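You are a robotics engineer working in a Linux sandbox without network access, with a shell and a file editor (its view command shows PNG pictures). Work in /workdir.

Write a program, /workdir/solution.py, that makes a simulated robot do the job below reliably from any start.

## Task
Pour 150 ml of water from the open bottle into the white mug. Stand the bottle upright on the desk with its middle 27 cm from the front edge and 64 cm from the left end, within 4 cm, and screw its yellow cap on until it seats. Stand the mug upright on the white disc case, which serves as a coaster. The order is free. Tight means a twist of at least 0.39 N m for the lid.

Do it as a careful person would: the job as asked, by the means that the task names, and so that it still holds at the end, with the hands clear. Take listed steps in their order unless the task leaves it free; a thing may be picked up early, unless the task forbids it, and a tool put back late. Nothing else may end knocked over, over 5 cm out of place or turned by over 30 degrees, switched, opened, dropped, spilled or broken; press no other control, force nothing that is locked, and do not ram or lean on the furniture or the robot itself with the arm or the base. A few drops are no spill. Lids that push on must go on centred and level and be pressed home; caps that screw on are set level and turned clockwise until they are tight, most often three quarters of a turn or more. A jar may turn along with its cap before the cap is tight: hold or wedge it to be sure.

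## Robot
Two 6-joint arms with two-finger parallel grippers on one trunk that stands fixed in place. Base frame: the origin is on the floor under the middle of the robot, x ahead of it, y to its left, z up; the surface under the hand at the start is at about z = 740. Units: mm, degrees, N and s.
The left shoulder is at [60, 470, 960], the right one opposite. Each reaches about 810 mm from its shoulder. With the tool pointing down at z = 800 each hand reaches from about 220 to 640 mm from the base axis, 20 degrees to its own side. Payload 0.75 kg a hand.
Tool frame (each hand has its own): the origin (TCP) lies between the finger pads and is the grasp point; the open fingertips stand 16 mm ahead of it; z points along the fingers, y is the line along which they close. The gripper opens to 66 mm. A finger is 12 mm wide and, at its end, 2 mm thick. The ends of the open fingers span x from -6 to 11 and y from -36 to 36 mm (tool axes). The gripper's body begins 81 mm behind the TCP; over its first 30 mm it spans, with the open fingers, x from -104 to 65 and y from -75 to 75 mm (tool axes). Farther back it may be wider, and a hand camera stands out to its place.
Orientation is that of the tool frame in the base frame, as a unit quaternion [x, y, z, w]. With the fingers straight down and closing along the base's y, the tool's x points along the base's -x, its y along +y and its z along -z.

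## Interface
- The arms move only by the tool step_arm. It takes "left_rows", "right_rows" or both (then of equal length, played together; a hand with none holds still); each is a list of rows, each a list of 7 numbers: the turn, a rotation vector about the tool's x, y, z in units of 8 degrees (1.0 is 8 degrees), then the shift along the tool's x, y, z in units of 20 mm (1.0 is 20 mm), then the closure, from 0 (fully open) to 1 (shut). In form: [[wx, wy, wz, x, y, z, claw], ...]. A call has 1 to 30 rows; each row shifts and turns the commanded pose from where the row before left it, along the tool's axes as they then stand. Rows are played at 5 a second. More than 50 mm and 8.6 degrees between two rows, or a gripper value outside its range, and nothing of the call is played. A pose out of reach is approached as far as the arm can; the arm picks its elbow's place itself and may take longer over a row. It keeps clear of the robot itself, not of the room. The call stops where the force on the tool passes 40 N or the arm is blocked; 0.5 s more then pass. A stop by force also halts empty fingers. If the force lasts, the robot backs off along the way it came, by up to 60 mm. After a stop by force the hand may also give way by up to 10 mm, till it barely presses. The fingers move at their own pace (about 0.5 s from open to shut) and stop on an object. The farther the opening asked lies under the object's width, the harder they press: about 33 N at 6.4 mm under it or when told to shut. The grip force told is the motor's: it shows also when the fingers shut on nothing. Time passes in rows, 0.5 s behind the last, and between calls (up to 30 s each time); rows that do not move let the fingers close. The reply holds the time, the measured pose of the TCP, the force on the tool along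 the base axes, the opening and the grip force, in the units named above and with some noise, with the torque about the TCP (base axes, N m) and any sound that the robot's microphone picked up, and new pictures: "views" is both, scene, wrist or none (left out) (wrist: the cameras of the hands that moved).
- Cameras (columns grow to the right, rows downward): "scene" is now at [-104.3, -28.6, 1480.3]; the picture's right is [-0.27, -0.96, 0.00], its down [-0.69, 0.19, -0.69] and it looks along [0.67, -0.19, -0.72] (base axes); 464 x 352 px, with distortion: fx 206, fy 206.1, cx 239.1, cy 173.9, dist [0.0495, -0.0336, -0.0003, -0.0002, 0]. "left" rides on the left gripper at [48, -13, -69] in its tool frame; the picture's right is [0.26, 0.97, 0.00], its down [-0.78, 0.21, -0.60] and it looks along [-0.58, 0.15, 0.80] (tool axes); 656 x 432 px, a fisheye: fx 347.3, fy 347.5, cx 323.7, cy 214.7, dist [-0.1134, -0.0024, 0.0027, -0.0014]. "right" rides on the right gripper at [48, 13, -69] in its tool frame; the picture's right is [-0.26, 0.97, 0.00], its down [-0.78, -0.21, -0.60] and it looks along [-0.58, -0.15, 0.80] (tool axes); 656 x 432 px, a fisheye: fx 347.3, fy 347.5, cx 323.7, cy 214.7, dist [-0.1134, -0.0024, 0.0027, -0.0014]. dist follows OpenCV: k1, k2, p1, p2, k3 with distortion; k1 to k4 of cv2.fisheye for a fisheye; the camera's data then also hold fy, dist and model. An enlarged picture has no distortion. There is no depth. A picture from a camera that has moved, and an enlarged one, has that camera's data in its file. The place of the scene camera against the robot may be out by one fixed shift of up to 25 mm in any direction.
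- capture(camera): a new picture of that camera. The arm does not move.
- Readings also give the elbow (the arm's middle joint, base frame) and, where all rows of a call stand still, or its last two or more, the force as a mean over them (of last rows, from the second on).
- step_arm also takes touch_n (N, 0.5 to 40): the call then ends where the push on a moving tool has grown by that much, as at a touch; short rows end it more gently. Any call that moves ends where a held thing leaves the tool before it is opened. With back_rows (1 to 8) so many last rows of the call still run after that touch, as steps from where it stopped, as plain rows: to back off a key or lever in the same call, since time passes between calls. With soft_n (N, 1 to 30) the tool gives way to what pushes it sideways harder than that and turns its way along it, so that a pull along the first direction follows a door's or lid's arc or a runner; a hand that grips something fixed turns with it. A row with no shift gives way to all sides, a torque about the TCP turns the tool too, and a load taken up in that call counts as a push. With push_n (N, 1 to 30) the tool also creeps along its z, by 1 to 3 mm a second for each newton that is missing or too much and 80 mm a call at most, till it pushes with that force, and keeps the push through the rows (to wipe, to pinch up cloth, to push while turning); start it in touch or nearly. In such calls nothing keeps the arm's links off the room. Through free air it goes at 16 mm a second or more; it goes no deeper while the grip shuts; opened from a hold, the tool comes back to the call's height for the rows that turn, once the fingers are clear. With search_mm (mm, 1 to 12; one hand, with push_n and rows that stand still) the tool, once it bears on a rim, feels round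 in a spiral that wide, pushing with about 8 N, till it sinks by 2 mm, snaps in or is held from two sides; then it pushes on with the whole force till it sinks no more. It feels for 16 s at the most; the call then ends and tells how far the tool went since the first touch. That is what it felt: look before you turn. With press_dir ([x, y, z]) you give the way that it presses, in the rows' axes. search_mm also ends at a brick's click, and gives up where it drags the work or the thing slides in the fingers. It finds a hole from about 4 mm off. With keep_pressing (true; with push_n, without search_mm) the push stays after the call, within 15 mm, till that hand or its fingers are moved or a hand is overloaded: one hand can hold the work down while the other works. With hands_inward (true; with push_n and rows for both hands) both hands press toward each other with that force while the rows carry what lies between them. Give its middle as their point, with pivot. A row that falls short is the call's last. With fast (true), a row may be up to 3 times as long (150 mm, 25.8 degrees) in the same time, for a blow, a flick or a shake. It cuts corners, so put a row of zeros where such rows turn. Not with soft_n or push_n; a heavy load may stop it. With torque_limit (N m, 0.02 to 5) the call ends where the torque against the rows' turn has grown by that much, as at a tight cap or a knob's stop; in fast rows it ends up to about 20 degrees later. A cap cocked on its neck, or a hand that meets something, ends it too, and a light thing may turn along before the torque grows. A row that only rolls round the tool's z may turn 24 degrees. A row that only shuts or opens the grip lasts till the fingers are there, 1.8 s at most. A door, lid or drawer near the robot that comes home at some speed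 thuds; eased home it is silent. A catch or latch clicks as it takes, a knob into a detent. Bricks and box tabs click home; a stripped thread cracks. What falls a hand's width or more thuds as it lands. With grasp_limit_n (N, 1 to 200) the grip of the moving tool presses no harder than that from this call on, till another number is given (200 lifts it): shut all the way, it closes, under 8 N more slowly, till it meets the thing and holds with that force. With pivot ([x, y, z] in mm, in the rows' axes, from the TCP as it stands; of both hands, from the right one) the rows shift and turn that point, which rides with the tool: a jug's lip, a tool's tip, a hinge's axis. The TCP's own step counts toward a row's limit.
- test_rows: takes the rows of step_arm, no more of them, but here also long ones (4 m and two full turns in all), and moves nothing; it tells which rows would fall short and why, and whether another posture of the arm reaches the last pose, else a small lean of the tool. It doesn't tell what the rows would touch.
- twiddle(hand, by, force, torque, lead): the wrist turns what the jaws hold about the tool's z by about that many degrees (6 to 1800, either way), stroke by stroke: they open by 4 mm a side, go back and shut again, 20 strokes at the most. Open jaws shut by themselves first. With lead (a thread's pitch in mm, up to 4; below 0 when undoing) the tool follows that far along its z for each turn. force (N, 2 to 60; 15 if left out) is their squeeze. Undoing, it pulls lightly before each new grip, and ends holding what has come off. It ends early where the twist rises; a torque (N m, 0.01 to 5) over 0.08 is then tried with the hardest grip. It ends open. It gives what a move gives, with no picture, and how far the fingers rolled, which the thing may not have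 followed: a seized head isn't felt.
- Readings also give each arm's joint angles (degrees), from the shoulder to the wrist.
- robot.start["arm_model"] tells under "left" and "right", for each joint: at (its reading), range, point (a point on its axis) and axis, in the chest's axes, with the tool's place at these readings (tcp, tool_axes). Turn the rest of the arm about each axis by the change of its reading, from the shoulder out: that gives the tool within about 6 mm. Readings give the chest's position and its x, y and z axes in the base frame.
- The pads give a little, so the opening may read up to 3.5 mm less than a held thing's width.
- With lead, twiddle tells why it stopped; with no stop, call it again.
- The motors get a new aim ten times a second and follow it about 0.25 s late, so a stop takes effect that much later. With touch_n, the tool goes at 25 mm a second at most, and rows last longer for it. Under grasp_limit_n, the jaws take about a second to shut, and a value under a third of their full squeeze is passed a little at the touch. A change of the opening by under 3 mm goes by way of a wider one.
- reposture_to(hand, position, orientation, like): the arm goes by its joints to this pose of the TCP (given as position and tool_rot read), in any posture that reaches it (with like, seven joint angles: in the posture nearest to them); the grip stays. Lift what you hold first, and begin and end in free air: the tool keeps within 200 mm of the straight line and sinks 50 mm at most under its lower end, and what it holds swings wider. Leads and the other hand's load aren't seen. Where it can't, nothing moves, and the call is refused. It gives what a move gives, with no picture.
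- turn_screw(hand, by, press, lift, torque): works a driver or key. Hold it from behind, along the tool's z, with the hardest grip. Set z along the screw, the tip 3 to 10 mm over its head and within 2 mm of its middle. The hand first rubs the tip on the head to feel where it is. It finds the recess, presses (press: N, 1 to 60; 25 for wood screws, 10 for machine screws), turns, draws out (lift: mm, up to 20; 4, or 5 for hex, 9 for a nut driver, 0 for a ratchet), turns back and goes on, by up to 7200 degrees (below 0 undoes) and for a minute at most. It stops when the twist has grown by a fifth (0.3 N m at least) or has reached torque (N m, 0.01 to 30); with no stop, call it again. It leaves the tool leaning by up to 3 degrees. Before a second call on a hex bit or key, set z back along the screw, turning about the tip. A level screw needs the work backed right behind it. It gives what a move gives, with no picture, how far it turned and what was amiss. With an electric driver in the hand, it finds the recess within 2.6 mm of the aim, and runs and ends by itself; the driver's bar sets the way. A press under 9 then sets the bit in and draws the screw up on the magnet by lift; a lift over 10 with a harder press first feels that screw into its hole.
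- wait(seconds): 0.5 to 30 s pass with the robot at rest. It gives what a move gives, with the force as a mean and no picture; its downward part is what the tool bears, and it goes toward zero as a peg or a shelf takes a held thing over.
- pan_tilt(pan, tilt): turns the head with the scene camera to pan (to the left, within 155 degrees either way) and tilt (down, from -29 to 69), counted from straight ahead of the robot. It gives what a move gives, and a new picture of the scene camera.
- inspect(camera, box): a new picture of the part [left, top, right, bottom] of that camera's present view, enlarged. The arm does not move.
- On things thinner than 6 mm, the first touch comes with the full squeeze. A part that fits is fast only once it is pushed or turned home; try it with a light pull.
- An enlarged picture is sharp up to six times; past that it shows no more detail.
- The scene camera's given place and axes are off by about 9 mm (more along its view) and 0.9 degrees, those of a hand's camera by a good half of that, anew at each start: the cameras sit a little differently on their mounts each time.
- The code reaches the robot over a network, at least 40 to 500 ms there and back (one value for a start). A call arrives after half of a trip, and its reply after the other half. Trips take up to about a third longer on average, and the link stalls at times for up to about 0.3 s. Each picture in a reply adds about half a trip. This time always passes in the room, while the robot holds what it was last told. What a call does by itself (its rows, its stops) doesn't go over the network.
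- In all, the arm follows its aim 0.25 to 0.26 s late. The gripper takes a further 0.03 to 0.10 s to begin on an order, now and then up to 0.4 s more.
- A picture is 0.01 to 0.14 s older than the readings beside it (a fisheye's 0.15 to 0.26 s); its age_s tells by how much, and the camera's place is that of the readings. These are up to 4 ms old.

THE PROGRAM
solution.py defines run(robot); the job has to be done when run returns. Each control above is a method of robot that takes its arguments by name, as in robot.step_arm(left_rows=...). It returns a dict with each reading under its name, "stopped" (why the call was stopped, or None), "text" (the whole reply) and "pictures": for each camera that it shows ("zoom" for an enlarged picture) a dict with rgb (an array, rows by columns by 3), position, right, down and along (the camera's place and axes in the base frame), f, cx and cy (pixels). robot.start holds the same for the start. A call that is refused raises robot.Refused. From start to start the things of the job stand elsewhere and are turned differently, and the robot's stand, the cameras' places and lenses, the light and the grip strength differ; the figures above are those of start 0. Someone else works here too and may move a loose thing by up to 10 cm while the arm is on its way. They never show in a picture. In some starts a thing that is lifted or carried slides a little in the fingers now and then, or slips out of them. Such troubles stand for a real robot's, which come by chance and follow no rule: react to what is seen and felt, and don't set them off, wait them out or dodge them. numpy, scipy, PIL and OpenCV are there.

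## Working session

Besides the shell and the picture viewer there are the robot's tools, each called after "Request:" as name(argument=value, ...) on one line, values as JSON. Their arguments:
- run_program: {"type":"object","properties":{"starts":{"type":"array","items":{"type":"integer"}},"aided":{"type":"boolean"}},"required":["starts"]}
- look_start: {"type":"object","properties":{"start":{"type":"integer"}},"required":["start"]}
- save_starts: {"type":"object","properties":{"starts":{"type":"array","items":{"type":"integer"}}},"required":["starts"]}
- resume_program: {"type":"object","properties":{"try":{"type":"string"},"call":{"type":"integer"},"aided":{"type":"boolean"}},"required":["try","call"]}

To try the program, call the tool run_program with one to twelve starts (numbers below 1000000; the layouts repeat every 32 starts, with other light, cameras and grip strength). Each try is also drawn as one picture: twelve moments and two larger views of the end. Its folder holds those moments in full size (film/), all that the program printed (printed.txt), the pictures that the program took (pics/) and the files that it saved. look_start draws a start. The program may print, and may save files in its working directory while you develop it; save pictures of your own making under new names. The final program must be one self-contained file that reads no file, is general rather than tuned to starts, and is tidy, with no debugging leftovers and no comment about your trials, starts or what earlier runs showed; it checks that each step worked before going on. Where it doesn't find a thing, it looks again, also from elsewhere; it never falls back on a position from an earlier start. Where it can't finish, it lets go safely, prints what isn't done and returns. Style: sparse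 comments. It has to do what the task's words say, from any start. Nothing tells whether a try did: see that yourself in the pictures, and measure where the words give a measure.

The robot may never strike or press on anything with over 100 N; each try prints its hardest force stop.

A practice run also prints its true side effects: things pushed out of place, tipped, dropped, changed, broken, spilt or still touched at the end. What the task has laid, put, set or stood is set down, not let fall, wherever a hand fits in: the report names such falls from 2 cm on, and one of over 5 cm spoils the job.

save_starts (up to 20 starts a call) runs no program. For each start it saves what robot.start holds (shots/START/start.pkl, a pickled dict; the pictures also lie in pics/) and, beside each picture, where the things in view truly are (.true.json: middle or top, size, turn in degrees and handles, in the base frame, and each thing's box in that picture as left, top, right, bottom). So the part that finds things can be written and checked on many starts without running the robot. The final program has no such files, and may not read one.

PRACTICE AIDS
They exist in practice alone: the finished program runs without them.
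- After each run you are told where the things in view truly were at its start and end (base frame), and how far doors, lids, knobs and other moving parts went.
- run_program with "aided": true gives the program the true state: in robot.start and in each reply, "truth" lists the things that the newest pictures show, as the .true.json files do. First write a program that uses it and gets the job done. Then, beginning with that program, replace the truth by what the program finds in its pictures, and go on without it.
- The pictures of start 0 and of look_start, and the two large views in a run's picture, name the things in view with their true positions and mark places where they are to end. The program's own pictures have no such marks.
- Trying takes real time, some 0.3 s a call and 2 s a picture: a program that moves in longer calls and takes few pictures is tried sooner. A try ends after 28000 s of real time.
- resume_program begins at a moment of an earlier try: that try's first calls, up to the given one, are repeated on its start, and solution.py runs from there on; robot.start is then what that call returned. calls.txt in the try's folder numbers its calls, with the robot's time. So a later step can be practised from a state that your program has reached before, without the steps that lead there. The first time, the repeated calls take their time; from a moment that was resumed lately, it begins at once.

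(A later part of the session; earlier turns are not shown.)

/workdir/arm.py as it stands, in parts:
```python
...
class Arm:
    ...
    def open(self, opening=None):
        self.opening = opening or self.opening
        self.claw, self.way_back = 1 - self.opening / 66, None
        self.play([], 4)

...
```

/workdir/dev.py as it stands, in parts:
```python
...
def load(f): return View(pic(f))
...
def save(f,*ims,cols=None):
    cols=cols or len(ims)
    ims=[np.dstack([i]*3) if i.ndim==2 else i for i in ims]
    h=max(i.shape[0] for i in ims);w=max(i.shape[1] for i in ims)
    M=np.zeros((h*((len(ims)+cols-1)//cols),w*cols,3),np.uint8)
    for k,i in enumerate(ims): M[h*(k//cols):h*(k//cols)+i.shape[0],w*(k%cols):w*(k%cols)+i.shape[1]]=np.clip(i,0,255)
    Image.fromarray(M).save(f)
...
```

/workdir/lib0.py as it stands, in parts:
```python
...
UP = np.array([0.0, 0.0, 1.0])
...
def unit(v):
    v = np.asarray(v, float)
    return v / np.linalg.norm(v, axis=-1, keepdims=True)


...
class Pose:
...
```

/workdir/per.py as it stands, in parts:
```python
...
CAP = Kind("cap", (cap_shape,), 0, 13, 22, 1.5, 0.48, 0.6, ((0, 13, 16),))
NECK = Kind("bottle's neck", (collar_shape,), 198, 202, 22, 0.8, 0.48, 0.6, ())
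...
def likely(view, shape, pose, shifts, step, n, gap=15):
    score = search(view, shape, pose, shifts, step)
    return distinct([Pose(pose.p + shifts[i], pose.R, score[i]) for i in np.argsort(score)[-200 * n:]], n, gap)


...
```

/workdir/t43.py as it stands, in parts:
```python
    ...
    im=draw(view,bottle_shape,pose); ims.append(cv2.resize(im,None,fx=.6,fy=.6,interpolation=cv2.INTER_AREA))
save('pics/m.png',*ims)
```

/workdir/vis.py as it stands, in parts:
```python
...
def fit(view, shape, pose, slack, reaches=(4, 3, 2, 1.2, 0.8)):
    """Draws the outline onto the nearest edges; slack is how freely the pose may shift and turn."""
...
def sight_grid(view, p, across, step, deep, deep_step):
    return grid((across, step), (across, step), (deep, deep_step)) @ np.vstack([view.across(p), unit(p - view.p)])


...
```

Request:
run_program(starts=[212,213,214,215,216,217,218,219,220,221,222,223], aided=false)

```text
start 212: the program ran to its end; ended at 564 s after 318 calls; force stops 0; side effects: none; picture: runs/040_start212/film.png
truly, at the start (base frame, mm): water bottle middle [453.0, -99.0, 846.0], turned -79.0 degrees; mug middle [386.0, 131.0, 787.0], turned 151.0 degrees; left desk end top [465.0, -55.0, 740.0], turned -90.0 degrees; sealed white disc case middle [540.0, 50.0, 745.0], turned -90.0 degrees; lid middle [310.0, -150.0, 746.0], turned -90.0 degrees
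truly, at the end (base frame, mm): water bottle middle [394.0, -80.0, 846.0], turned -23.0 degrees; mug middle [533.0, 51.0, 798.0], turned 148.0 degrees; left desk end top [465.0, -55.0, 740.0], turned -90.0 degrees; sealed white disc case middle [542.0, 48.0, 745.0], turned -90.0 degrees; microfibre cloth middle [601.0, 379.0, 743.0], its own corners [[424.0, 537.0, 743.0], [445.0, 214.0, 744.0], [768.0, 228.0, 743.0], [747.0, 550.0, 745.0]], 100% lying open; keyboard middle [465.0, -400.0, 753.0], turned -88.0 degrees; lid middle [394.0, -80.0, 950.0], turned 58.0 degrees
truly, parts that move: monitor turns from 0 (shut) to -8 (open) degrees: 0 at the start, 0 to 0 on the way, 0 at the end; first amplifier level knob turns from 0 (shut) to 270 (open) degrees: 25 at the start, 25 to 25 on the way, 25 at the end; second amplifier level knob turns from 0 (shut) to 270 (open) degrees: 50 at the start, 50 to 50 on the way, 50 at the end
seat_mug: the left hand's camera lost sight of the mug
Done, with about 145 ml in the mug.

start 213: the program ran to its end; ended at 976 s after 753 calls; force stops 0; side effects: water bottle/cap on the floor; picture: runs/040_start213/film.png
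truly, at the start (base frame, mm): water bottle middle [387.0, -80.0, 846.0], turned -120.0 degrees; mug middle [368.0, 20.0, 787.0], turned 179.0 degrees; left desk end top [465.0, -155.0, 740.0], turned -90.0 degrees; sealed white disc case middle [540.0, -50.0, 745.0], turned -90.0 degrees; lid middle [310.0, -250.0, 746.0], turned -90.0 degrees; sponge middle [588.0, -260.0, 756.0]
truly, at the end (base frame, mm): water bottle middle [322.0, -92.0, 846.0], turned -151.0 degrees; mug middle [531.0, -50.0, 798.0], turned -159.0 degrees; left desk end top [465.0, -155.0, 740.0], turned -90.0 degrees; sealed white disc case middle [542.0, -49.0, 745.0], turned -90.0 degrees; keyboard middle [465.0, -500.0, 753.0], turned -88.0 degrees; microfibre cloth middle [601.0, 279.0, 743.0], its own corners [[424.0, 437.0, 743.0], [445.0, 114.0, 744.0], [767.0, 128.0, 743.0], [747.0, 450.0, 745.0]], 100% lying open; sponge middle [588.0, -260.0, 756.0]
truly, parts that move: monitor turns from 0 (shut) to -8 (open) degrees: 0 at the start, 0 to 0 on the way, 0 at the end
seat_mug: the right hand's camera lost sight of the mug
pour: the bottle has slid in the fingers
close_bottle: the right hand's camera lost sight of the cap on the bottle
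close_bottle: the cap is nowhere to be seen
close_bottle: the left hand's camera lost sight of the bottle
close_bottle: the cap is nowhere to be seen
close_bottle: the cap is nowhere to be seen
close_bottle: the cap is nowhere to be seen
close_bottle: the cap is nowhere to be seen
close_bottle: the cap is nowhere to be seen
Not done: screwing the cap on; checking the mug; standing the bottle in its place

start 214: the program ran to its end; ended at 568 s after 333 calls; force stops 0; side effects: none; picture: runs/040_start214/film.png
truly, at the start (base frame, mm): water bottle middle [447.0, -133.0, 846.0], turned 79.0 degrees; mug middle [403.0, 20.0, 787.0], turned 116.0 degrees; left desk end top [465.0, -105.0, 740.0], turned -90.0 degrees; sealed white disc case middle [540.0, 0.0, 745.0], turned -90.0 degrees; lid middle [310.0, -200.0, 746.0], turned -90.0 degrees
truly, at the end (base frame, mm): water bottle middle [391.0, -131.0, 846.0], turned 45.0 degrees; mug middle [531.0, 6.0, 798.0], turned 135.0 degrees; left desk end top [465.0, -105.0, 740.0], turned -90.0 degrees; sealed white disc case middle [541.0, -2.0, 745.0], turned -90.0 degrees; microfibre cloth middle [601.0, 329.0, 743.0], its own corners [[424.0, 487.0, 743.0], [445.0, 164.0, 744.0], [767.0, 178.0, 743.0], [747.0, 500.0, 745.0]], 100% lying open; keyboard middle [465.0, -450.0, 753.0], turned -88.0 degrees; lid middle [391.0, -131.0, 950.0], turned 38.0 degrees
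truly, parts that move: monitor turns from 0 (shut) to -8 (open) degrees: 0 at the start, 0 to 0 on the way, 0 at the end
pour: the bottle has slid in the fingers
Done, with about 149 ml in the mug.

start 215: the program ran to its end; ended at 529 s after 300 calls; force stops 0; side effects: none; picture: runs/040_start215/film.png
truly, at the start (base frame, mm): water bottle middle [490.0, -133.0, 846.0], turned 82.0 degrees; mug middle [389.0, 89.0, 787.0], turned -159.0 degrees; left desk end top [465.0, -105.0, 740.0], turned -90.0 degrees; sealed white disc case middle [540.0, 0.0, 745.0], turned -90.0 degrees; lid middle [310.0, -200.0, 746.0], turned -90.0 degrees; sponge middle [588.0, -210.0, 756.0]; keyboard middle [465.0, -450.0, 753.0], turned -88.0 degrees
truly, at the end (base frame, mm): water bottle middle [390.0, -118.0, 846.0], turned 112.0 degrees; mug middle [544.0, -13.0, 798.0], turned -77.0 degrees; left desk end top [465.0, -105.0, 740.0], turned -90.0 degrees; sealed white disc case middle [542.0, -2.0, 745.0], turned -90.0 degrees; microfibre cloth middle [601.0, 329.0, 743.0], its own corners [[424.0, 487.0, 743.0], [445.0, 164.0, 744.0], [767.0, 178.0, 743.0], [747.0, 500.0, 745.0]], 100% lying open; keyboard middle [465.0, -450.0, 753.0], turned -88.0 degrees; lid middle [390.0, -118.0, 950.0], turned 45.0 degrees
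truly, parts that move: monitor turns from 0 (shut) to -8 (open) degrees: 0 at the start, 0 to 0 on the way, 0 at the end
Done, with about 145 ml in the mug.

start 216: the program ran to its end; ended at 673 s after 426 calls; force stops 0; side effects: none; picture: runs/040_start216/film.png
truly, at the start (base frame, mm): water bottle middle [415.0, -47.0, 846.0], turned 134.0 degrees; mug middle [425.0, 87.0, 787.0], turned -90.0 degrees; left desk end top [465.0, -105.0, 740.0], turned -90.0 degrees; sealed white disc case middle [540.0, 0.0, 745.0], turned -90.0 degrees; lid middle [310.0, -200.0, 746.0], turned -90.0 degrees
truly, at the end (base frame, mm): water bottle middle [402.0, -133.0, 846.0], turned 127.0 degrees; mug middle [561.0, -7.0, 798.0], turned -74.0 degrees; left desk end top [465.0, -105.0, 740.0], turned -90.0 degrees; sealed white disc case middle [539.0, 2.0, 745.0], turned -90.0 degrees; microfibre cloth middle [601.0, 329.0, 743.0], its own corners [[424.0, 487.0, 743.0], [445.0, 164.0, 744.0], [767.0, 178.0, 743.0], [747.0, 500.0, 745.0]], 100% lying open; keyboard middle [465.0, -450.0, 753.0], turned -88.0 degrees; lid middle [402.0, -133.0, 950.0], turned 20.0 degrees
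truly, parts that move: monitor turns from 0 (shut) to -8 (open) degrees: 0 at the start, 0 to 0 on the way, 0 at the end; first amplifier level knob turns from 0 (shut) to 270 (open) degrees: 25 at the start, 25 to 25 on the way, 25 at the end
Done, with about 147 ml in the mug.

start 217: the program ran to its end; ended at 458 s after 307 calls; force stops 0; side effects: none; picture: runs/040_start217/film.png
truly, at the start (base frame, mm): water bottle middle [458.0, -183.0, 846.0], turned 52.0 degrees; mug middle [394.0, 13.0, 787.0], turned -31.0 degrees; left desk end top [465.0, -155.0, 740.0], turned -90.0 degrees; sealed white disc case middle [540.0, -50.0, 745.0], turned -90.0 degrees; lid middle [310.0, -250.0, 746.0], turned -90.0 degrees; sponge middle [588.0, -260.0, 756.0]
truly, at the end (base frame, mm): water bottle middle [393.0, -183.0, 846.0], turned 56.0 degrees; mug middle [556.0, -54.0, 798.0], turned -10.0 degrees; left desk end top [465.0, -155.0, 740.0], turned -90.0 degrees; sealed white disc case middle [541.0, -49.0, 745.0], turned -90.0 degrees; lid middle [393.0, -183.0, 950.0], turned 39.0 degrees; microfibre cloth middle [601.0, 279.0, 743.0], its own corners [[424.0, 437.0, 743.0], [445.0, 114.0, 744.0], [767.0, 128.0, 743.0], [747.0, 450.0, 745.0]], 100% lying open; keyboard middle [465.0, -500.0, 753.0], turned -88.0 degrees; sponge middle [588.0, -260.0, 756.0]; black headphones middle [684.0, -400.0, 783.0], turned -90.0 degrees
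truly, parts that move: monitor turns from 0 (shut) to -8 (open) degrees: 0 at the start, 0 to 0 on the way, 0 at the end
Done, with about 150 ml in the mug.

start 218: the program ran to its end; ended at 535 s after 327 calls; force stops 0; side effects: none; picture: runs/040_start218/film.png
truly, at the start (base frame, mm): water bottle middle [451.0, -182.0, 846.0], turned 133.0 degrees; mug middle [396.0, 5.0, 787.0], turned 6.0 degrees; left desk end top [465.0, -155.0, 740.0], turned -90.0 degrees; sealed white disc case middle [540.0, -50.0, 745.0], turned -90.0 degrees; lid middle [310.0, -250.0, 746.0], turned -90.0 degrees
truly, at the end (base frame, mm): water bottle middle [388.0, -166.0, 846.0], turned 157.0 degrees; mug middle [561.0, -46.0, 798.0], turned 6.0 degrees; left desk end top [465.0, -155.0, 740.0], turned -90.0 degrees; sealed white disc case middle [540.0, -52.0, 745.0], turned -90.0 degrees; lid middle [388.0, -166.0, 950.0], turned 52.0 degrees; keyboard middle [465.0, -500.0, 753.0], turned -88.0 degrees; microfibre cloth middle [601.0, 279.0, 743.0], its own corners [[424.0, 437.0, 743.0], [445.0, 114.0, 744.0], [767.0, 128.0, 743.0], [747.0, 450.0, 745.0]], 100% lying open; sponge middle [588.0, -260.0, 756.0]; black headphones middle [684.0, -400.0, 783.0], turned -90.0 degrees
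truly, parts that move: monitor turns from 0 (shut) to -8 (open) degrees: 0 at the start, 0 to 0 on the way, 0 at the end
Done, with about 145 ml in the mug.

start 219: the program ran to its end; ended at 320 s after 86 calls; force stops 0; side effects: none; picture: runs/040_start219/film.png
truly, at the start (base frame, mm): water bottle middle [461.0, -87.0, 846.0], turned -56.0 degrees; mug middle [475.0, 37.0, 787.0], turned -90.0 degrees; left desk end top [515.0, -155.0, 740.0], turned -90.0 degrees; sealed white disc case middle [590.0, -50.0, 745.0], turned -90.0 degrees; lid middle [360.0, -250.0, 746.0], turned -90.0 degrees; sponge middle [638.0, -260.0, 756.0]
truly, at the end (base frame, mm): water bottle middle [461.0, -87.0, 846.0], turned -56.0 degrees; mug middle [475.0, 37.0, 787.0], turned -90.0 degrees; left desk end top [515.0, -155.0, 740.0], turned -90.0 degrees; sealed white disc case middle [590.0, -50.0, 745.0], turned -90.0 degrees; keyboard middle [515.0, -500.0, 753.0], turned -88.0 degrees; lid middle [360.0, -250.0, 746.0], turned -90.0 degrees
seat_mug: there is no free place for the bottle
seat_mug: there is no free place for the bottle
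seat_mug: there is no free place for the bottle
seat_mug: there is no free place for the bottle
seat_mug: there is no free place for the bottle
seat_mug: there is no free place for the bottle
seat_mug: there is no free place for the bottle
seat_mug: there is no free place for the bottle
Not done: standing the mug on the case; pouring the water; screwing the cap on; checking the mug; standing the bottle in its place

start 220: the program ran to its end; ended at 567 s after 358 calls; force stops 0; side effects: none; picture: runs/040_start220/film.png
truly, at the start (base frame, mm): water bottle middle [427.0, -123.0, 846.0], turned -95.0 degrees; mug middle [376.0, 15.0, 787.0], turned -163.0 degrees; left desk end top [465.0, -155.0, 740.0], turned -90.0 degrees; sealed white disc case middle [540.0, -50.0, 745.0], turned -90.0 degrees; lid middle [310.0, -250.0, 746.0], turned -90.0 degrees; sponge middle [588.0, -260.0, 756.0]; keyboard middle [465.0, -500.0, 753.0], turned -88.0 degrees
truly, at the end (base frame, mm): water bottle middle [387.0, -175.0, 846.0], turned -97.0 degrees; mug middle [524.0, -51.0, 798.0], turned -162.0 degrees; left desk end top [465.0, -155.0, 740.0], turned -90.0 degrees; sealed white disc case middle [542.0, -48.0, 745.0], turned -90.0 degrees; lid middle [387.0, -175.0, 950.0], turned 49.0 degrees; microfibre cloth middle [601.0, 279.0, 743.0], its own corners [[424.0, 437.0, 743.0], [445.0, 114.0, 744.0], [767.0, 128.0, 743.0], [747.0, 450.0, 745.0]], 100% lying open; keyboard middle [465.0, -500.0, 753.0], turned -88.0 degrees; sponge middle [588.0, -260.0, 756.0]; black headphones middle [684.0, -400.0, 783.0], turned -90.0 degrees
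truly, parts that move: monitor turns from 0 (shut) to -8 (open) degrees: 0 at the start, 0 to 0 on the way, 0 at the end
Done, with about 152 ml in the mug.

start 221: the program ran to its end; ended at 503 s after 320 calls; force stops 0; side effects: none; picture: runs/040_start221/film.png
truly, at the start (base frame, mm): water bottle middle [497.0, -93.0, 846.0], turned 21.0 degrees; mug middle [391.0, 80.0, 787.0], turned -66.0 degrees; left desk end top [465.0, -55.0, 740.0], turned -90.0 degrees; sealed white disc case middle [540.0, 50.0, 745.0], turned -90.0 degrees; lid middle [310.0, -150.0, 746.0], turned -90.0 degrees; sponge middle [588.0, -160.0, 756.0]; keyboard middle [465.0, -400.0, 753.0], turned -88.0 degrees
truly, at the end (base frame, mm): water bottle middle [399.0, -65.0, 846.0], turned 149.0 degrees; mug middle [551.0, 33.0, 798.0], turned -69.0 degrees; left desk end top [465.0, -55.0, 740.0], turned -90.0 degrees; sealed white disc case middle [542.0, 49.0, 745.0], turned -90.0 degrees; microfibre cloth middle [601.0, 379.0, 743.0], its own corners [[424.0, 537.0, 743.0], [445.0, 214.0, 744.0], [767.0, 228.0, 743.0], [747.0, 550.0, 745.0]], 100% lying open; keyboard middle [465.0, -400.0, 753.0], turned -88.0 degrees; lid middle [399.0, -65.0, 950.0], turned 89.0 degrees
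truly, parts that move: monitor turns from 0 (shut) to -8 (open) degrees: 0 at the start, 0 to 0 on the way, 0 at the end
Done, with about 145 ml in the mug.

start 222: the program ran to its end; ended at 838 s after 468 calls; force stops 0; side effects: none; picture: runs/040_start222/film.png
truly, at the start (base frame, mm): water bottle middle [419.0, -46.0, 846.0], turned 26.0 degrees; mug middle [398.0, 86.0, 787.0], turned -77.0 degrees; left desk end top [465.0, -105.0, 740.0], turned -90.0 degrees; sealed white disc case middle [540.0, 0.0, 745.0], turned -90.0 degrees; lid middle [310.0, -200.0, 746.0], turned -90.0 degrees; sponge middle [588.0, -210.0, 756.0]
truly, at the end (base frame, mm): water bottle middle [384.0, -115.0, 846.0], turned 45.0 degrees; mug middle [552.0, -3.0, 798.0], turned -4.0 degrees; left desk end top [465.0, -105.0, 740.0], turned -90.0 degrees; sealed white disc case middle [538.0, -1.0, 745.0], turned -90.0 degrees; microfibre cloth middle [601.0, 329.0, 743.0], its own corners [[424.0, 487.0, 743.0], [445.0, 164.0, 744.0], [767.0, 178.0, 743.0], [747.0, 500.0, 745.0]], 100% lying open; keyboard middle [465.0, -450.0, 753.0], turned -88.0 degrees; lid middle [384.0, -115.0, 950.0], turned -11.0 degrees
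truly, parts that move: monitor turns from 0 (shut) to -8 (open) degrees: 0 at the start, 0 to 0 on the way, 0 at the end; first amplifier level knob turns from 0 (shut) to 270 (open) degrees: 25 at the start, 25 to 25 on the way, 25 at the end; second amplifier level knob turns from 0 (shut) to 270 (open) degrees: 50 at the start, 50 to 50 on the way, 50 at the end
seat_mug: the left arm stopped: stopped in row 1 (left hand): the held thing left the tool; the commanded pose is now the measured one
pour: the bottle has slid in the fingers
Done, with about 150 ml in the mug.

start 223: the program ran to its end; ended at 540 s after 346 calls; force stops 0; side effects: none; picture: runs/040_start223/film.png
truly, at the start (base frame, mm): water bottle middle [404.0, -95.0, 846.0], turned 90.0 degrees; mug middle [363.0, 9.0, 787.0], turned -154.0 degrees; left desk end top [465.0, -155.0, 740.0], turned -90.0 degrees; sealed white disc case middle [540.0, -50.0, 745.0], turned -90.0 degrees; lid middle [310.0, -250.0, 746.0], turned -90.0 degrees; sponge middle [588.0, -260.0, 756.0]; keyboard middle [465.0, -500.0, 753.0], turned -88.0 degrees
truly, at the end (base frame, mm): water bottle middle [383.0, -168.0, 846.0], turned 84.0 degrees; mug middle [525.0, -50.0, 798.0], turned -163.0 degrees; left desk end top [465.0, -155.0, 740.0], turned -90.0 degrees; sealed white disc case middle [542.0, -48.0, 745.0], turned -90.0 degrees; lid middle [383.0, -168.0, 950.0], turned 46.0 degrees; microfibre cloth middle [601.0, 279.0, 743.0], its own corners [[424.0, 437.0, 743.0], [445.0, 114.0, 744.0], [767.0, 128.0, 743.0], [747.0, 450.0, 745.0]], 100% lying open; keyboard middle [465.0, -500.0, 753.0], turned -88.0 degrees; sponge middle [588.0, -260.0, 756.0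]; black headphones middle [684.0, -400.0, 783.0], turned -90.0 degrees
truly, parts that move: monitor turns from 0 (shut) to -8 (open) degrees: 0 at the start, 0 to 0 on the way, 0 at the end
Done, with about 150 ml in the mug.
```

View /workdir/runs/040_start213/film.png

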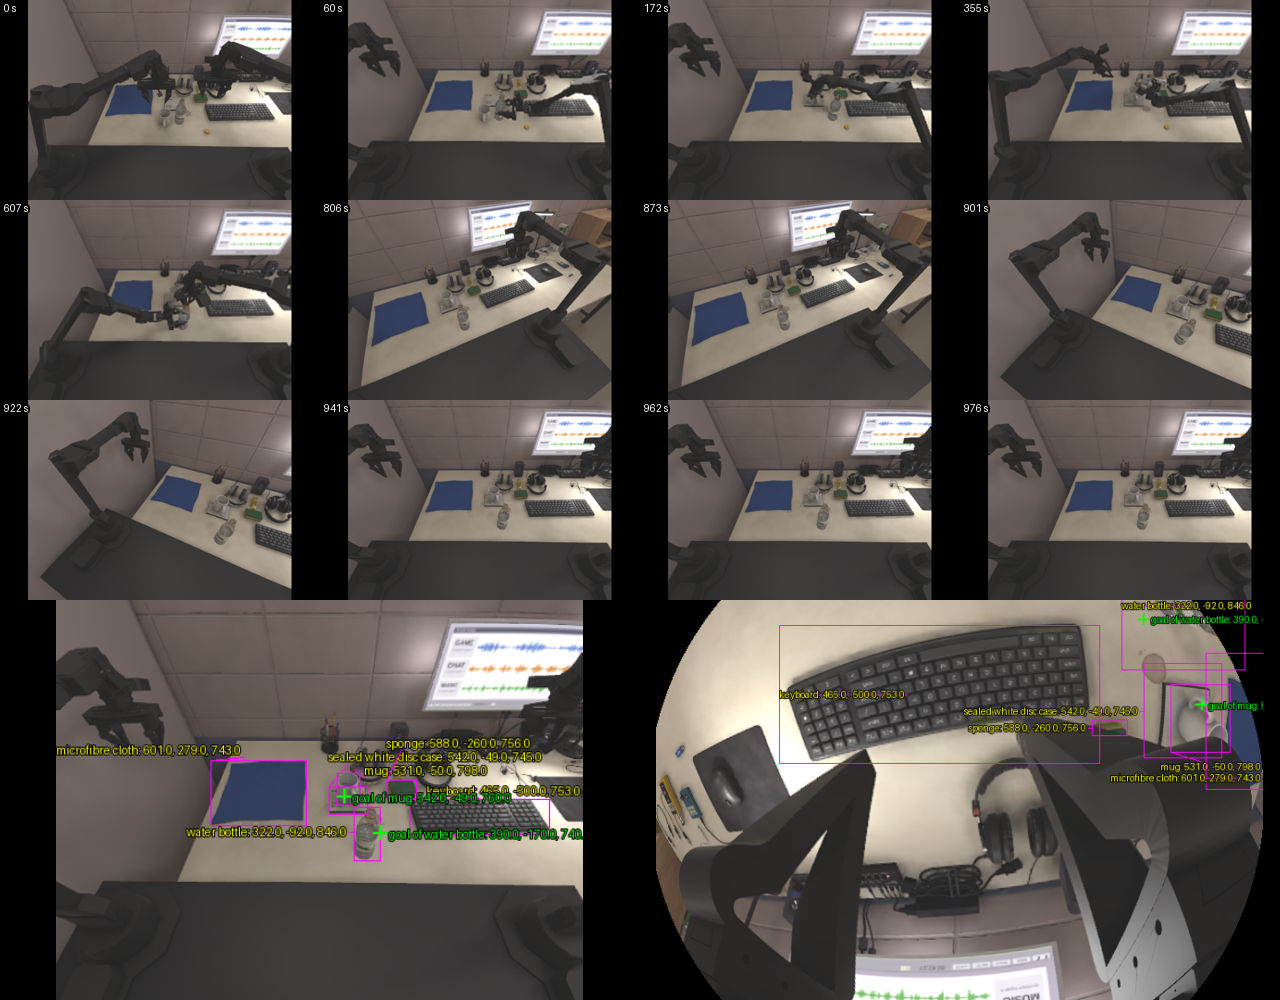

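```bash
cd /workdir; awk '$1>=290 && $1<=640 {printf "%s:%d:%s ", $1,$2,substr($4,1,1)}' runs/040_start213/calls.txt; echo; python3 - <<'E'
import json,glob,os
for f in sorted(glob.glob('runs/040_start213/pics/*_zoom.json')):
    n=int(os.path.basename(f)[:3]); j=json.load(open(f))
    if 330<n<700 and j['position'][2]<1400: print(n,[round(x) for x in j['position']],end=' | ')
E
```

```text
290:432:i 291:432:i 292:436:s 293:441:s 294:441:i 295:443:s 296:444:s 297:445:s 298:446:s 299:447:s 300:449:s 301:450:s 302:451:s 303:452:s 304:452:i 305:454:s 306:455:s 307:460:s 308:462:s 309:466:s 310:468:s 311:470:r 312:471:s 313:473:s 314:474:s 315:476:r 316:476:i 317:476:i 318:477:i 319:477:i 320:477:i 321:478:i 322:478:i 323:478:i 324:482:r 325:483:s 326:486:s 327:486:i 328:487:i 329:490:s 330:490:i 331:491:i 332:493:s 333:493:i 334:497:s 335:498:s 336:501:s 337:502:s 338:502:i 339:506:s 340:507:s 341:509:s 342:511:s 343:511:i 344:511:i 345:515:r 346:516:s 347:519:s 348:519:i 349:519:i 350:519:i 351:520:i 352:520:i 353:521:s 354:521:i 355:526:r 356:528:s 357:530:s 358:530:i 359:535:s 360:539:s 361:539:i 362:541:s 363:542:i 364:544:s 365:545:s 366:546:s 367:546:i 368:549:s 369:550:s 370:551:s 371:553:s 372:553:i 373:555:s 374:556:s 375:560:s 376:561:s 377:563:s 378:564:i 379:564:i 380:566:s 381:567:s 382:567:i 383:570:s 384:570:i 385:572:s 386:573:s 387:574:s 388:575:s 389:575:i 390:576:s 391:578:s 392:579:s 393:580:s 394:581:s 395:582:s 396:583:s 397:585:s 398:586:s 399:588:s 400:589:s 401:590:s 402:591:s 403:593:s 404:594:s 405:595:s 406:596:s 407:597:s 408:599:s 409:600:s 410:601:s 411:602:s 412:603:s 413:604:s 414:606:s 415:607:s 416:608:s 417:609:s 418:610:s 419:611:s 420:613:s 421:615:s 422:616:s 423:617:s 424:618:s 425:619:s 426:620:s 427:622:s 428:623:s 429:624:s 430:625:s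 431:626:s 432:627:s 433:629:s 434:630:s 435:631:s 436:632:s 437:633:s 438:634:s 439:636:s 440:637:s 441:638:s 442:639:s 443:640:s 444:641:s 445:643:s 446:644:s 447:646:s 448:647:s 449:648:s 450:649:s 451:650:s 452:651:s 453:653:s 454:654:s 455:655:s 456:656:s 457:657:s 458:658:s 459:660:s 460:661:s 461:662:s 462:663:s 463:664:s 464:665:s 465:667:s 466:668:s 467:669:s 468:671:s 469:672:s 470:673:s 471:674:s 472:676:s 473:677:s 474:678:s 475:679:s 476:680:s 477:681:s 478:683:s 479:684:s 480:685:s 481:686:s 482:687:s 483:688:s 484:689:s 485:691:s 486:692:s 487:693:s 488:694:s 489:695:s 490:697:s 491:698:s 492:699:s 493:700:s 494:702:s 495:703:s 496:704:s 497:705:s 498:707:s 499:708:s 500:709:s 501:710:s 502:711:s 503:712:s 504:714:s 505:715:s 506:716:s 507:717:s 508:718:s 509:720:s 510:721:s 511:722:s 512:723:s 513:724:s 514:726:s 515:727:s 516:729:s 517:731:s 518:733:s 519:734:s 520:735:s 521:737:s 522:739:s 523:740:s 524:742:s 525:743:s 526:744:s 527:746:s 528:747:s 529:748:s 530:749:s 531:750:s 532:751:s 533:753:s 534:754:s 535:755:s 536:756:s 537:757:s 538:758:s 539:760:s 540:761:s 541:762:s 542:764:s 543:766:s 544:767:s 545:768:s 546:769:s 547:770:s 548:771:s 549:778:s 550:781:s 551:782:s 552:784:s 553:784:i 554:785:s 555:789:s 556:789:s 557:792:r 558:794:s 559:797:s 560:800:s 561:802:r 562:802:i 563:803:i 564:803:i 565:804:i 566:804:i 567:804:i 568:804:i 569:804:i 570:806:p 571:806:i 572:806:i 573:806:i 574:806:i 575:808:p 576:809:p 577:809:i 578:810:i 579:810:i 580:810:i 581:811:p 582:815:r 583:819:s 584:819:i 585:821:r 586:824:s 587:824:i 588:826:r 589:826:i 590:827:i 591:828:i 592:828:i 593:828:i 594:829:i 595:829:i 596:830:p 597:830:i 598:831:i 599:831:i 600:831:i 601:832:p 602:834:p 603:834:i 604:834:i 605:834:i 606:834:i 607:836:p 608:839:s 609:840:i 610:842:r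 611:845:r 612:847:s 613:850:s 614:850:i 615:850:i 616:853:s 617:853:i 618:854:i 619:854:i 620:855:i 621:857:s 622:858:s 623:858:i 624:860:s 625:864:s 626:867:s 627:868:r 628:868:i 629:869:i 630:870:i 631:870:i 632:871:i 633:871:i 634:871:i 635:872:p 636:872:i 637:873:i 638:873:i 639:873:i 640:875:p 
332 [404, -201, 856] | 343 [288, -171, 852] | 370 [290, 83, 819] | 374 [283, 39, 816] | 379 [289, -23, 841] | 384 [293, -24, 805] | 396 [265, -149, 1089] | 403 [357, -250, 902] | 405 [357, -253, 861] | 410 [358, -256, 840] | 415 [359, -254, 827] | 421 [370, -89, 1088] | 422 [370, -89, 1088] | 425 [365, -89, 1072] | 427 [364, -90, 1057] | 432 [365, -90, 1044] | 602 [364, -89, 1058] | 634 [255, 160, 1163] | 637 [252, -256, 1158] | 659 [253, 158, 1160] | 667 [292, 78, 821] | 673 [291, 37, 772] | 699 [255, 158, 1158] | 
```

```bash
cd /workdir && python3 - <<'E'
from dev import *
ims=[]
for n in (384,396,403,410,415,421,422,425,427,432,602,673):
    v=load(f'runs/040_start213/pics/{n:03d}_zoom.png'); im=np.clip(v.rgb*(170/np.percentile(v.rgb,85)),0,255).astype(np.uint8)
    s=380/max(im.shape[:2]); im=cv2.resize(im,None,fx=s,fy=s,interpolation=cv2.INTER_AREA); cv2.putText(im,str(n),(4,16),0,.5,(255,0,0),1); ims.append(im)
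save('pics/m.png',*ims,cols=4)
def see(view,kind,guess,span,tilt):
    g=kind.grain; ends=guess([kind.low*UP,kind.high*UP])
    shifts=sight_grid(view,ends.mean(0),span,g,0.7*span,3*g)
    found=[guess]+likely(view,kind.shapes[0],guess,shifts,g,1+span//5,7*g)
    for shape in kind.shapes:
        found=[fit(view,shape,f,(30,30,30,tilt,tilt,0),g*np.array([2.5,2,1.5,1,.6,.4])) for f in found]
    return max(found,key=lambda f:f.score)
def mid(v,d):
    h,w=v.rgb.shape[:2]; r=v.R@unit([(w/2-v.K[0,2])/v.K[0,0],(h/2-v.K[1,2])/v.K[0,0],1]); return v.p+d*r
for k,n in enumerate((415,421,422,425,427,432)):
    v=load(f'runs/040_start213/pics/{n:03d}_zoom.png')
    if k<2:
        c=see(v,CAP,Pose(mid(v,93)-6*UP),15,3); print(n,'cap',c.p,c.up,round(c.score,2),'rel cam',c.p-v.p)
    else:
        nk=max((see(v,NECK,Pose(mid(v,d)-200*UP),15,1) for d in (115,130,150)),key=lambda f:f.score)
        print(n,'neck',nk.p,round(nk.score,2),'cam',v.p,'mouth rel cam',nk(213*UP)-v.p)
E
```

```text
415 cap [ 311.1  -248.65  732.55] [ 0. -0.  1.] 0.55 rel cam [-47.6    5.35 -94.55]
421 cap [323.93 -92.54 992.77] [-0.01 -0.01  1.  ] 0.65 rel cam [-46.27  -3.34 -95.23]
422 neck [317.69 -93.77 735.08] 0.69 cam [ 370.2  -89.2 1088. ] mouth rel cam [ -52.59   -5.06 -139.92]
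425 neck [318.07 -94.58 735.37] 0.69 cam [ 365.2  -88.9 1071.9] mouth rel cam [ -47.22   -5.95 -123.53]
427 neck [318.52 -94.86 734.95] 0.67 cam [ 364.5  -90.2 1056.8] mouth rel cam [ -46.02   -4.89 -108.85]
432 neck [318.64 -94.96 734.87] 0.59 cam [ 364.7  -90.5 1043.9] mouth rel cam [-46.19  -4.61 -96.03]
```

View /workdir/pics/m.png

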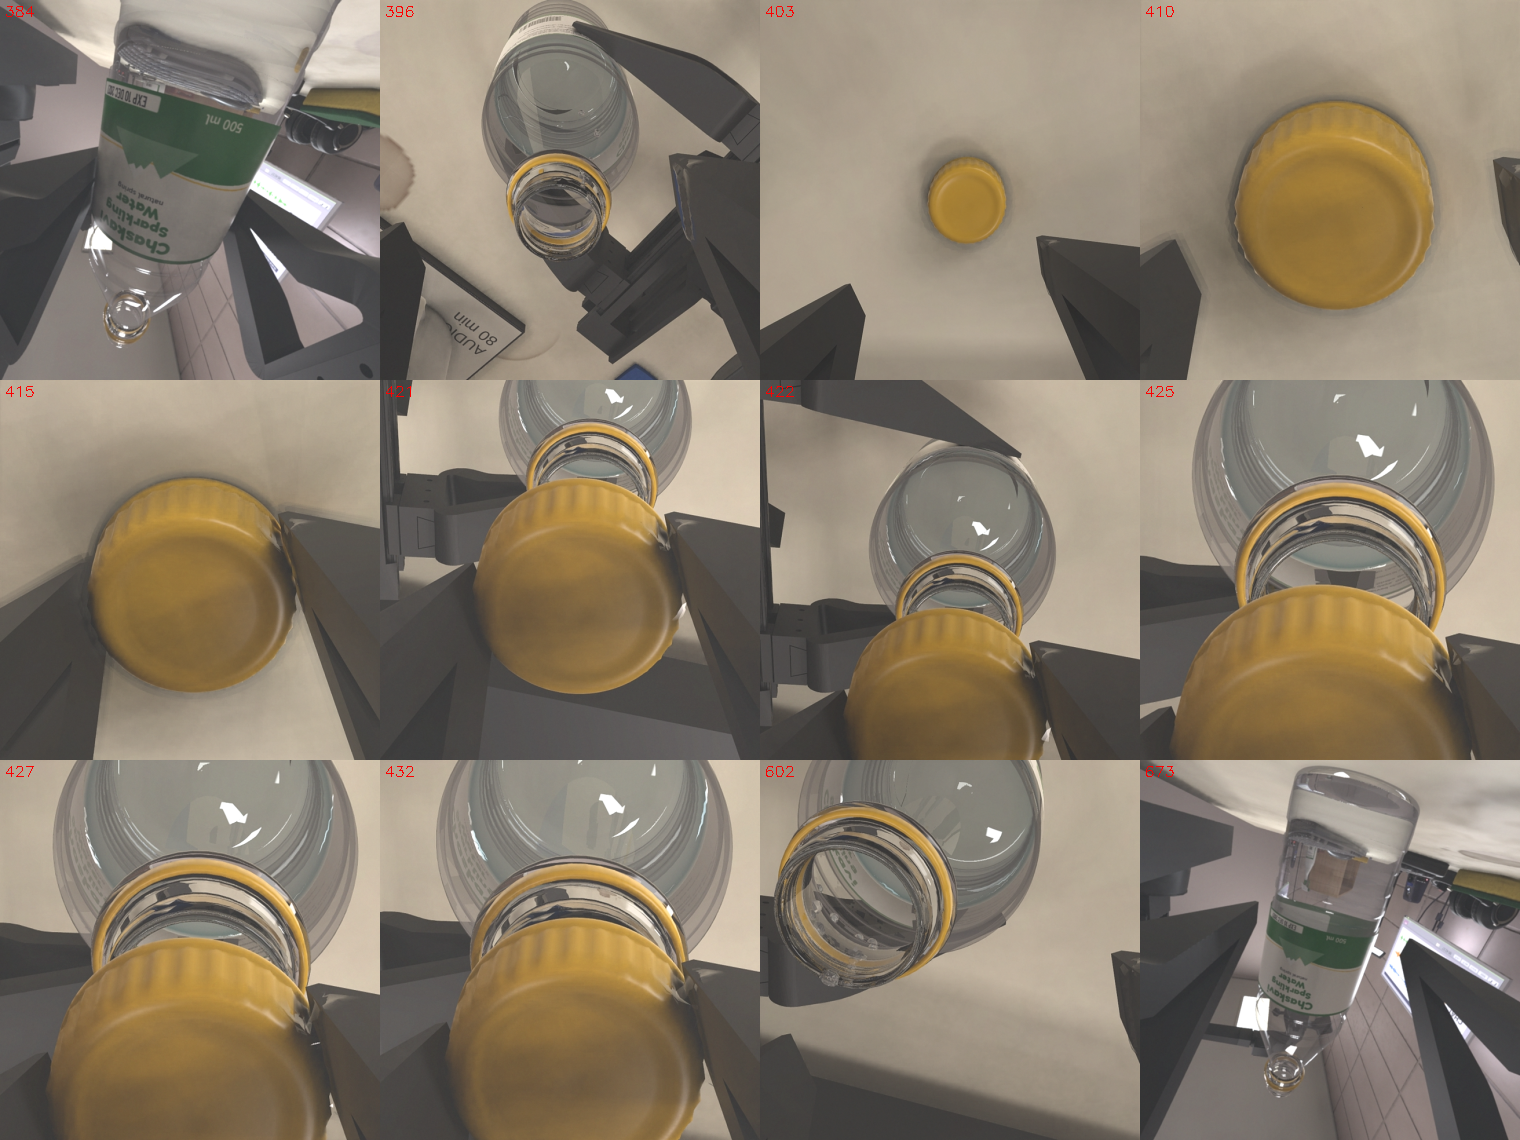

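```bash
cd /workdir && grep -n -A22 "def sink" arm.py; grep -n -A62 "def set_cap" job.py; grep -c "sink" runs/03[678]*/log.txt | tr '\n' ' '; ls -l runs/040_start213 | head; tail -5 runs/040_start213/calls.txt
```

```text
206:    def sink(self, seat):
207-        """Lowers the tool in small steps that steer it sideways, until it bears lightly or is down at the seat."""
208-        self.goal, deepest = seat, self.aim.p[2] - (self.pose.p[2] - seat.p[2]) - 22
209-        for _ in range(20):
210-            d, w = seat.p - self.pose.p, rotvec(seat.R @ self.pose.R.T)
211-            if d[2] > -1.2 or self.aim.p[2] < deepest or self.push > 20:
212-                break
213-            down = 2.5 * (apart(d, 0) < 1.2 or d[2] > -SEAT - 1)
214-            self.play([Pose(self.aim.p + np.clip(0.6 * d, -1.5, 1.5) * [1, 1, 0] - down * UP, spun(0.4 * w) @ self.aim.R)], 2)
215-        self.play([self.aim.moved(-3 * UP)], 2)
216-
217-    def set_down(self):
218-        self.press(4, 22)
219-        self.way_back = None
220-
221-    def leave(self):
222-        """Puts back what is still carried, lets go and withdraws upward."""
223-        if self.parked is not None:
224-            return
225-        if self.way_back is not None and self.holds():
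226-            while self.way_back:
227-                rest = self.way_back[:-1]
228-                self.go(self.way_back[-1], speed=10, spin=4, within=8)
485:    def set_cap(self):
486-        arm = self.right
487-        # The held cap hides much of the hand's view, so the neck is looked for first.
488-        neck = arm.see(NECK, self.hover(BOTTLE, 0, 25), 45, 1)
489-        log_true(self.robot, 'bottle')
490-        rim, floor, up, roll = self.take_cap()
491-        neck = Pose([*neck.p[:2], floor], upright(up))
492-        R = upright(up) @ attitude(arm.radial(neck.p) - roll, 0)
493-
494-        def over(gap):
495-            return Pose(neck((MOUTH + gap) * UP) - R @ rim, R)
496-
497-        arm.go(Pose([*arm.goal.p[:2], over(45).p[2]], arm.goal.R), speed=18, within=8)
498-        arm.go(over(40), speed=18, within=5)
499-        arm.check_load()
500-        held = arm.see(CAP, arm.pose * Pose(rim, turn([1, 0, 0], 180)), 4)
501-        log('rim', rim, arm.pose.local(held.p))
502-        rim = arm.pose.local(held.p)
503-        for gap, span in ((30, 20), (14, 5), (5, 4)):
504-            neck = stood(NECK, arm.see(NECK, neck, span, 1), arm.eye.p, floor)
505-            arm.go(over(gap), speed=3, within=1 + gap / 15)
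506-            log_true(self.robot, 'lid', 'bottle')
507-        arm.check_load()
508-        neck = stood(NECK, arm.see(NECK, neck, 4, 1), arm.eye.p, floor)
509-        # One camera tells the place least well along the tool's x, so the cap is tried that way first.
510-        for again, (x, y) in enumerate(((0.5, 0), (3, 0), (-2, 0), (0.5, 2.5), (0.5, -2.5), (5.5, 0), (-4.5, 0))):
511-            seat = over(-SEAT).moved(R @ [x, y, 0])
512-            if again:
513-                arm.go(seat.moved((SEAT + 5) * UP), speed=3, within=1.5)
514-            arm.sink(seat)
515-            arm.check_load()
516-            log('sunk', arm.pose.p - seat.p)
517-            log_true(self.robot, 'lid', 'bottle')
518-            if arm.pose.p[2] < seat.p[2] + 4.5:
519-                return neck, rim
520-        raise Missed("the cap doesn't go onto the neck")
521-
522-    def screw(self, neck, pivot):
523-        arm, turned = self.right, 0
524-        for _ in range(4):
525-            twists = []
526-            while arm.roll < 150:
527-                rise = twists[-1] - min(twists[0], 0.15) if twists else 0
528-                step = 4 if rise > 0.15 else 10 if turned > 190 or self.capped else 25
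529-                arm.roll_by(step, pivot, spin=5)
530-                arm.check_load()
531-                turned += step
532-                twists.append(arm.twist)
533-                log('twist', turned, float(twists[-1]))
534-                log_true(self.robot, 'lid', 'bottle')
535-                rise = np.array(twists) - min(twists[0], 0.15)
536-                check(self.capped or turned > 130 or rise[-1] < 0.3, "the cap jams")
537-                if rise[-1] > 1.35 * TIGHT or len(rise) > 4 and rise[-4:].min() > 1.08 * TIGHT:
538-                    self.capped, arm.way_back = True, None
539-                    return
540-            self.capped = True
541-            arm.open()
542-            arm.go(Pose(arm.pose.p + 25 * UP, arm.goal.R), speed=5, within=3)
543-            arm.roll_by(-150 - arm.roll, spin=8)
544-            neck, pivot = self.take_top(TOP, neck, (25, 15), 8), (0, 0, 0)
545-        raise Missed("the cap doesn't get tight")
546-
547-    def close_bottle(self):
runs/036_start100/log.txt:0 runs/036_start101/log.txt:0 runs/036_start106/log.txt:0 runs/036_start108/log.txt:0 runs/036_start65/log.txt:0 runs/036_start67/log.txt:0 runs/037_start112/log.txt:0 runs/037_start113/log.txt:0 runs/037_start114/log.txt:0 runs/037_start115/log.txt:0 runs/037_start116/log.txt:0 runs/037_start117/log.txt:0 runs/037_start118/log.txt:0 runs/037_start119/log.txt:0 runs/037_start120/log.txt:0 runs/037_start121/log.txt:0 runs/037_start122/log.txt:0 runs/037_start123/log.txt:0 runs/038_start124/log.txt:0 runs/038_start125/log.txt:0 runs/038_start126/log.txt:0 runs/038_start127/log.txt:0 runs/038_start128/log.txt:0 runs/038_start129/log.txt:0 runs/038_start130/log.txt:0 runs/038_start131/log.txt:0 runs/038_start132/log.txt:0 runs/038_start133/log.txt:0 runs/038_start141/log.txt:0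 runs/038_start142/log.txt:0 total 1192
-rw-r--r-- 1 agent agent   15478 Jan  1  1970 calls.txt
drwxr-xr-x 2 agent agent    4096 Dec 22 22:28 film
-rw-r--r-- 1 agent agent 1113076 Jan  1  1970 film.png
drwxr-xr-x 2 agent agent   20480 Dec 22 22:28 pics
-rw-r--r-- 1 agent agent     579 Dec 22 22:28 printed.txt
-rw-r--r-- 1 agent agent   59282 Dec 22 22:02 solution.py
749 968.7 s inspect
750 970.8 s reposture_to
751 973.9 s step_arm
752 974.1 s inspect
753 976.0 s reposture_to
```

```bash
cd /workdir && grep -A4 -B12 "^sunk" runs/038_start124/log.txt | cut -c1-220 | head -50; cat > t48.py <<'E'
import sys,re,numpy as np
N=lambda s:[float(x) for x in re.findall(r'-?\d+\.?\d*',s)]
for d in sys.argv[1:]:
    L=open(d+'/log.txt').read().split('\n'); o=[]; n=0
    for i,l in enumerate(L):
        if l.startswith('right #'): n+=1
        if l.startswith('  view'): n=0
        if l.startswith('rim '): r=N(l); o.append('rim %.1f,%.1f,%.1f'%tuple(r[3:6]))
        if l.startswith('sunk'):
            t={('lid' if 'lid' in x else 'b'):N(x.split('[')[1]) for x in L[i+1:i+3] if 'TRUE' in x}
            e=np.array(t['lid'][:3])-t['b'][:3] if len(t)==2 else np.zeros(3)
            o.append('(n%d z%.1f true %.1f %.1f %.1f)'%(n,N(l)[2],*e)); n=0
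    print(d[5:].replace('start',''),*o)
E
python3 t48.py runs/03[35678]*
```

```text
   TRUE lid [315.0, -92.0, 968.0] [32.0, 32.0, 13.0] -76.0 1 [961.0, 974.0]
  view 158 right
   cands 4 [62. 63.]
   see bottle's neck [ 314.9 -100.2  740.2] [-0.2  0.9] 0.63 in tool [ 0.1  0.5 37.5]
right #426 t 699.5 goal [313.5 -96.8 965.4] err [-0.5  0.4 11. ] [ 0.  0. -0.] F [-6. -9. -2.] q [  56.   20.   79.   -1.   82. -149.] w 30.5 
right #427 t 700.9 goal [313.5 -96.8 965.4] err [-0.5  0.4  9.7] [-0.   0.2 -0. ] F [-3. -3.  3.] q [  56.   20.   79.   -1.   82. -150.] w 30.5 
right #428 t 702.3 goal [313.5 -96.8 965.4] err [0.4 0.4 7.9] [ 0.1  0.1 -0. ] F [1. 3. 7.] q [  56.   20.   80.   -1.   81. -150.] w 30.5 
right #429 t 703.7 goal [313.5 -96.8 965.4] err [1.2 0.9 6.2] [ 0.3 -0.2 -0.1] F [ 8. 11. 14.] q [  56.   20.   80.   -1.   80. -150.] w 30.5 
right #430 t 705.1 goal [313.5 -96.8 965.4] err [1.3 0.8 6.2] [ 0.5 -0.4 -0.1] F [ 5.  7. 14.] q [  56.   20.   80.   -1.   80. -150.] w 30.5 
right #431 t 706.5 goal [313.5 -96.8 965.4] err [1.2 0.6 6.2] [ 0.7 -0.4 -0. ] F [ 9. 14. 17.] q [  56.   19.   81.   -1.   80. -150.] w 30.5 
right #432 t 707.9 goal [313.5 -96.8 965.4] err [-0.4 -1.  -0.1] [ 0.   0.  -0.1] F [2. 3. 9.] q [  56.   20.   81.   -1.   80. -150.] w 30.5 
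right #433 t 709.3 goal [313.5 -96.8 965.4] err [-0.1 -0.8 -0.2] [ 0.2 -0.1 -0.1] F [ 6.  8. 16.] q [  56.   20.   81.   -1.   80. -150.] w 30.5 
sunk [-0.1 -0.8 -0.2]
   TRUE water bottle [316.0, -93.0, 847.0] [64.0, 64.0, 213.0] -119.0 0 [740.0, 953.0]
   TRUE lid [315.0, -93.0, 953.0] [32.0, 32.0, 13.0] -76.0 1 [946.0, 960.0]
right #435 t 711.8 goal [313.4 -96.6 965.4] err [-0.2 -0.6 -0.5] [ 0.3 -0.2  0.6] F [ 8. 11. 16.] q [  56.   20.   81.   -1.   79. -125.] w 30.5 
twist 25 0.06
033_33 rim 1.2,-0.2,17.4 (n16 z1.2 true 0.0 0.0 106.0)
033_35 rim -1.1,-0.1,19.2 (n8 z-0.6 true 0.0 -1.0 106.0)
033_36 rim -1.2,-0.1,19.1 (n14 z0.9 true 0.0 0.0 106.0)
033_43 rim 1.1,-0.1,19.8 (n17 z1.1 true -1.0 0.0 106.0)
033_44 rim 0.6,0.0,19.3 (n19 z2.4 true 0.0 -1.0 106.0)
033_48 rim 1.5,-0.0,20.2 (n20 z1.4 true 0.0 0.0 107.0)
033_55 rim 2.0,0.0,20.5 (n11 z1.1 true -1.0 1.0 106.0)
033_57 rim 1.2,-0.2,18.8 (n9 z0.8 true -1.0 1.0 106.0)
033_58 rim 0.9,-0.0,17.6 (n15 z0.3 true 0.0 -1.0 106.0)
033_59 rim 0.7,-0.0,18.9 (n12 z1.0 true 0.0 0.0 106.0)
033_63 rim 1.1,-0.2,19.8 (n11 z-0.0 true -1.0 0.0 106.0)
033_78 rim 0.3,-0.1,18.5 (n7 z0.0 true 1.0 -1.0 106.0)
035_100 rim -0.2,-0.1,20.1 (n14 z0.5 true 0.0 0.0 106.0)
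035_101 rim -0.0,-0.0,21.4 (n12 z-0.0 true 1.0 -1.0 106.0)
035_105 rim 0.9,-0.2,19.1 (n15 z1.8 true 0.0 1.0 106.0)
035_106 rim 1.5,-0.1,18.4 (n16 z1.3 true -3.0 0.0 106.0)
035_108
035_109 rim 1.6,0.0,17.7 (n15 z1.3 true 0.0 0.0 106.0)
035_110 rim 0.4,-0.1,18.3 (n10 z0.1 true 2.0 -1.0 106.0)
036_100 rim -0.2,-0.1,20.1 (n13 z1.0 true 0.0 -1.0 106.0)
036_101 rim 0.1,-0.1,18.0 (n11 z-0.1 true 1.0 -1.0 106.0)
036_106 rim 2.4,-0.0,18.9 (n16 z1.6 true -2.0 1.0 106.0)
036_108 rim 2.1,0.1,26.7 (n20 z7.7 true -3.0 1.0 113.0) (n20 z2.0 true 0.0 1.0 106.0)
036_65 rim 1.5,-0.1,17.3 (n14 z1.3 true 0.0 1.0 106.0)
036_67 rim -0.5,-0.2,18.9 (n6 z-1.1 true 0.0 0.0 106.0)
037_112 rim 1.4,0.0,19.1 (n21 z1.6 true 1.0 0.0 106.0)
037_113 rim 1.3,-0.2,17.7 (n15 z0.4 true 0.0 0.0 106.0)
037_114 rim 0.5,-0.0,17.9 (n14 z0.7 true 2.0 -1.0 106.0)
037_115 rim -0.3,-0.0,19.8 (n9 z-0.4 true 0.0 -1.0 106.0)
037_116 rim 0.9,-0.1,16.9 (n15 z0.4 true 0.0 0.0 106.0)
037_117 rim 1.6,0.0,17.7 (n7 z-0.1 true 0.0 -1.0 106.0)
037_118 rim 0.7,-0.1,18.8 (n18 z0.7 true 0.0 0.0 106.0)
037_119 rim 1.5,-0.1,17.4 (n15 z0.9 true 0.0 1.0 106.0)
037_120 rim -0.9,0.1,19.8 (n16 z5.8 true 4.0 -2.0 113.0) (n20 z5.7 true 6.0 -3.0 113.0) (n10 z0.2 true 1.0 0.0 106.0)
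037_121 rim 0.1,-0.1,18.2 (n10 z1.4 true -1.0 1.0 106.0)
037_122 rim -0.6,-0.1,19.0 (n13 z0.6 true 1.0 0.0 106.0)
037_123 rim -0.7,-0.0,19.5 (n7 z1.2 true 0.0 0.0 106.0)
038_124 rim 0.5,-0.1,20.4 (n8 z-0.2 true -1.0 0.0 106.0)
038_125 rim -0.1,-0.1,20.7 (n17 z0.9 true 0.0 1.0 106.0)
038_126 rim -1.0,-0.2,20.3 (n6 z0.1 true 1.0 0.0 106.0)
038_127 rim -0.4,0.0,21.5 (n14 z4.0 true 0.0 0.0 106.0)
038_128 rim 1.0,-0.0,18.3 (n14 z0.1 true -1.0 1.0 106.0)
038_129 rim 1.8,-0.1,18.0 (n10 z1.3 true 0.0 0.0 106.0)
038_130 rim 0.9,-0.2,17.5 (n9 z0.6 true -1.0 0.0 106.0)
038_131 rim 0.3,-0.2,18.3 (n13 z-0.9 true 0.0 -1.0 106.0)
038_132 rim -0.6,-0.2,19.9 (n7 z1.1 true 0.0 0.0 106.0)
038_133 rim 0.1,0.1,19.0 (n13 z-0.6 true 1.0 -1.0 106.0)
038_141 rim 1.4,-0.1,18.1 (n16 z8.0 true -2.0 0.0 113.0) (n19 z7.8 true 1.0 2.0 113.0) (n19 z2.5 true -2.0 0.0 107.0)
038_142 rim 1.5,0.0,19.1 (n12 z-0.8 true 1.0 0.0 106.0)
```

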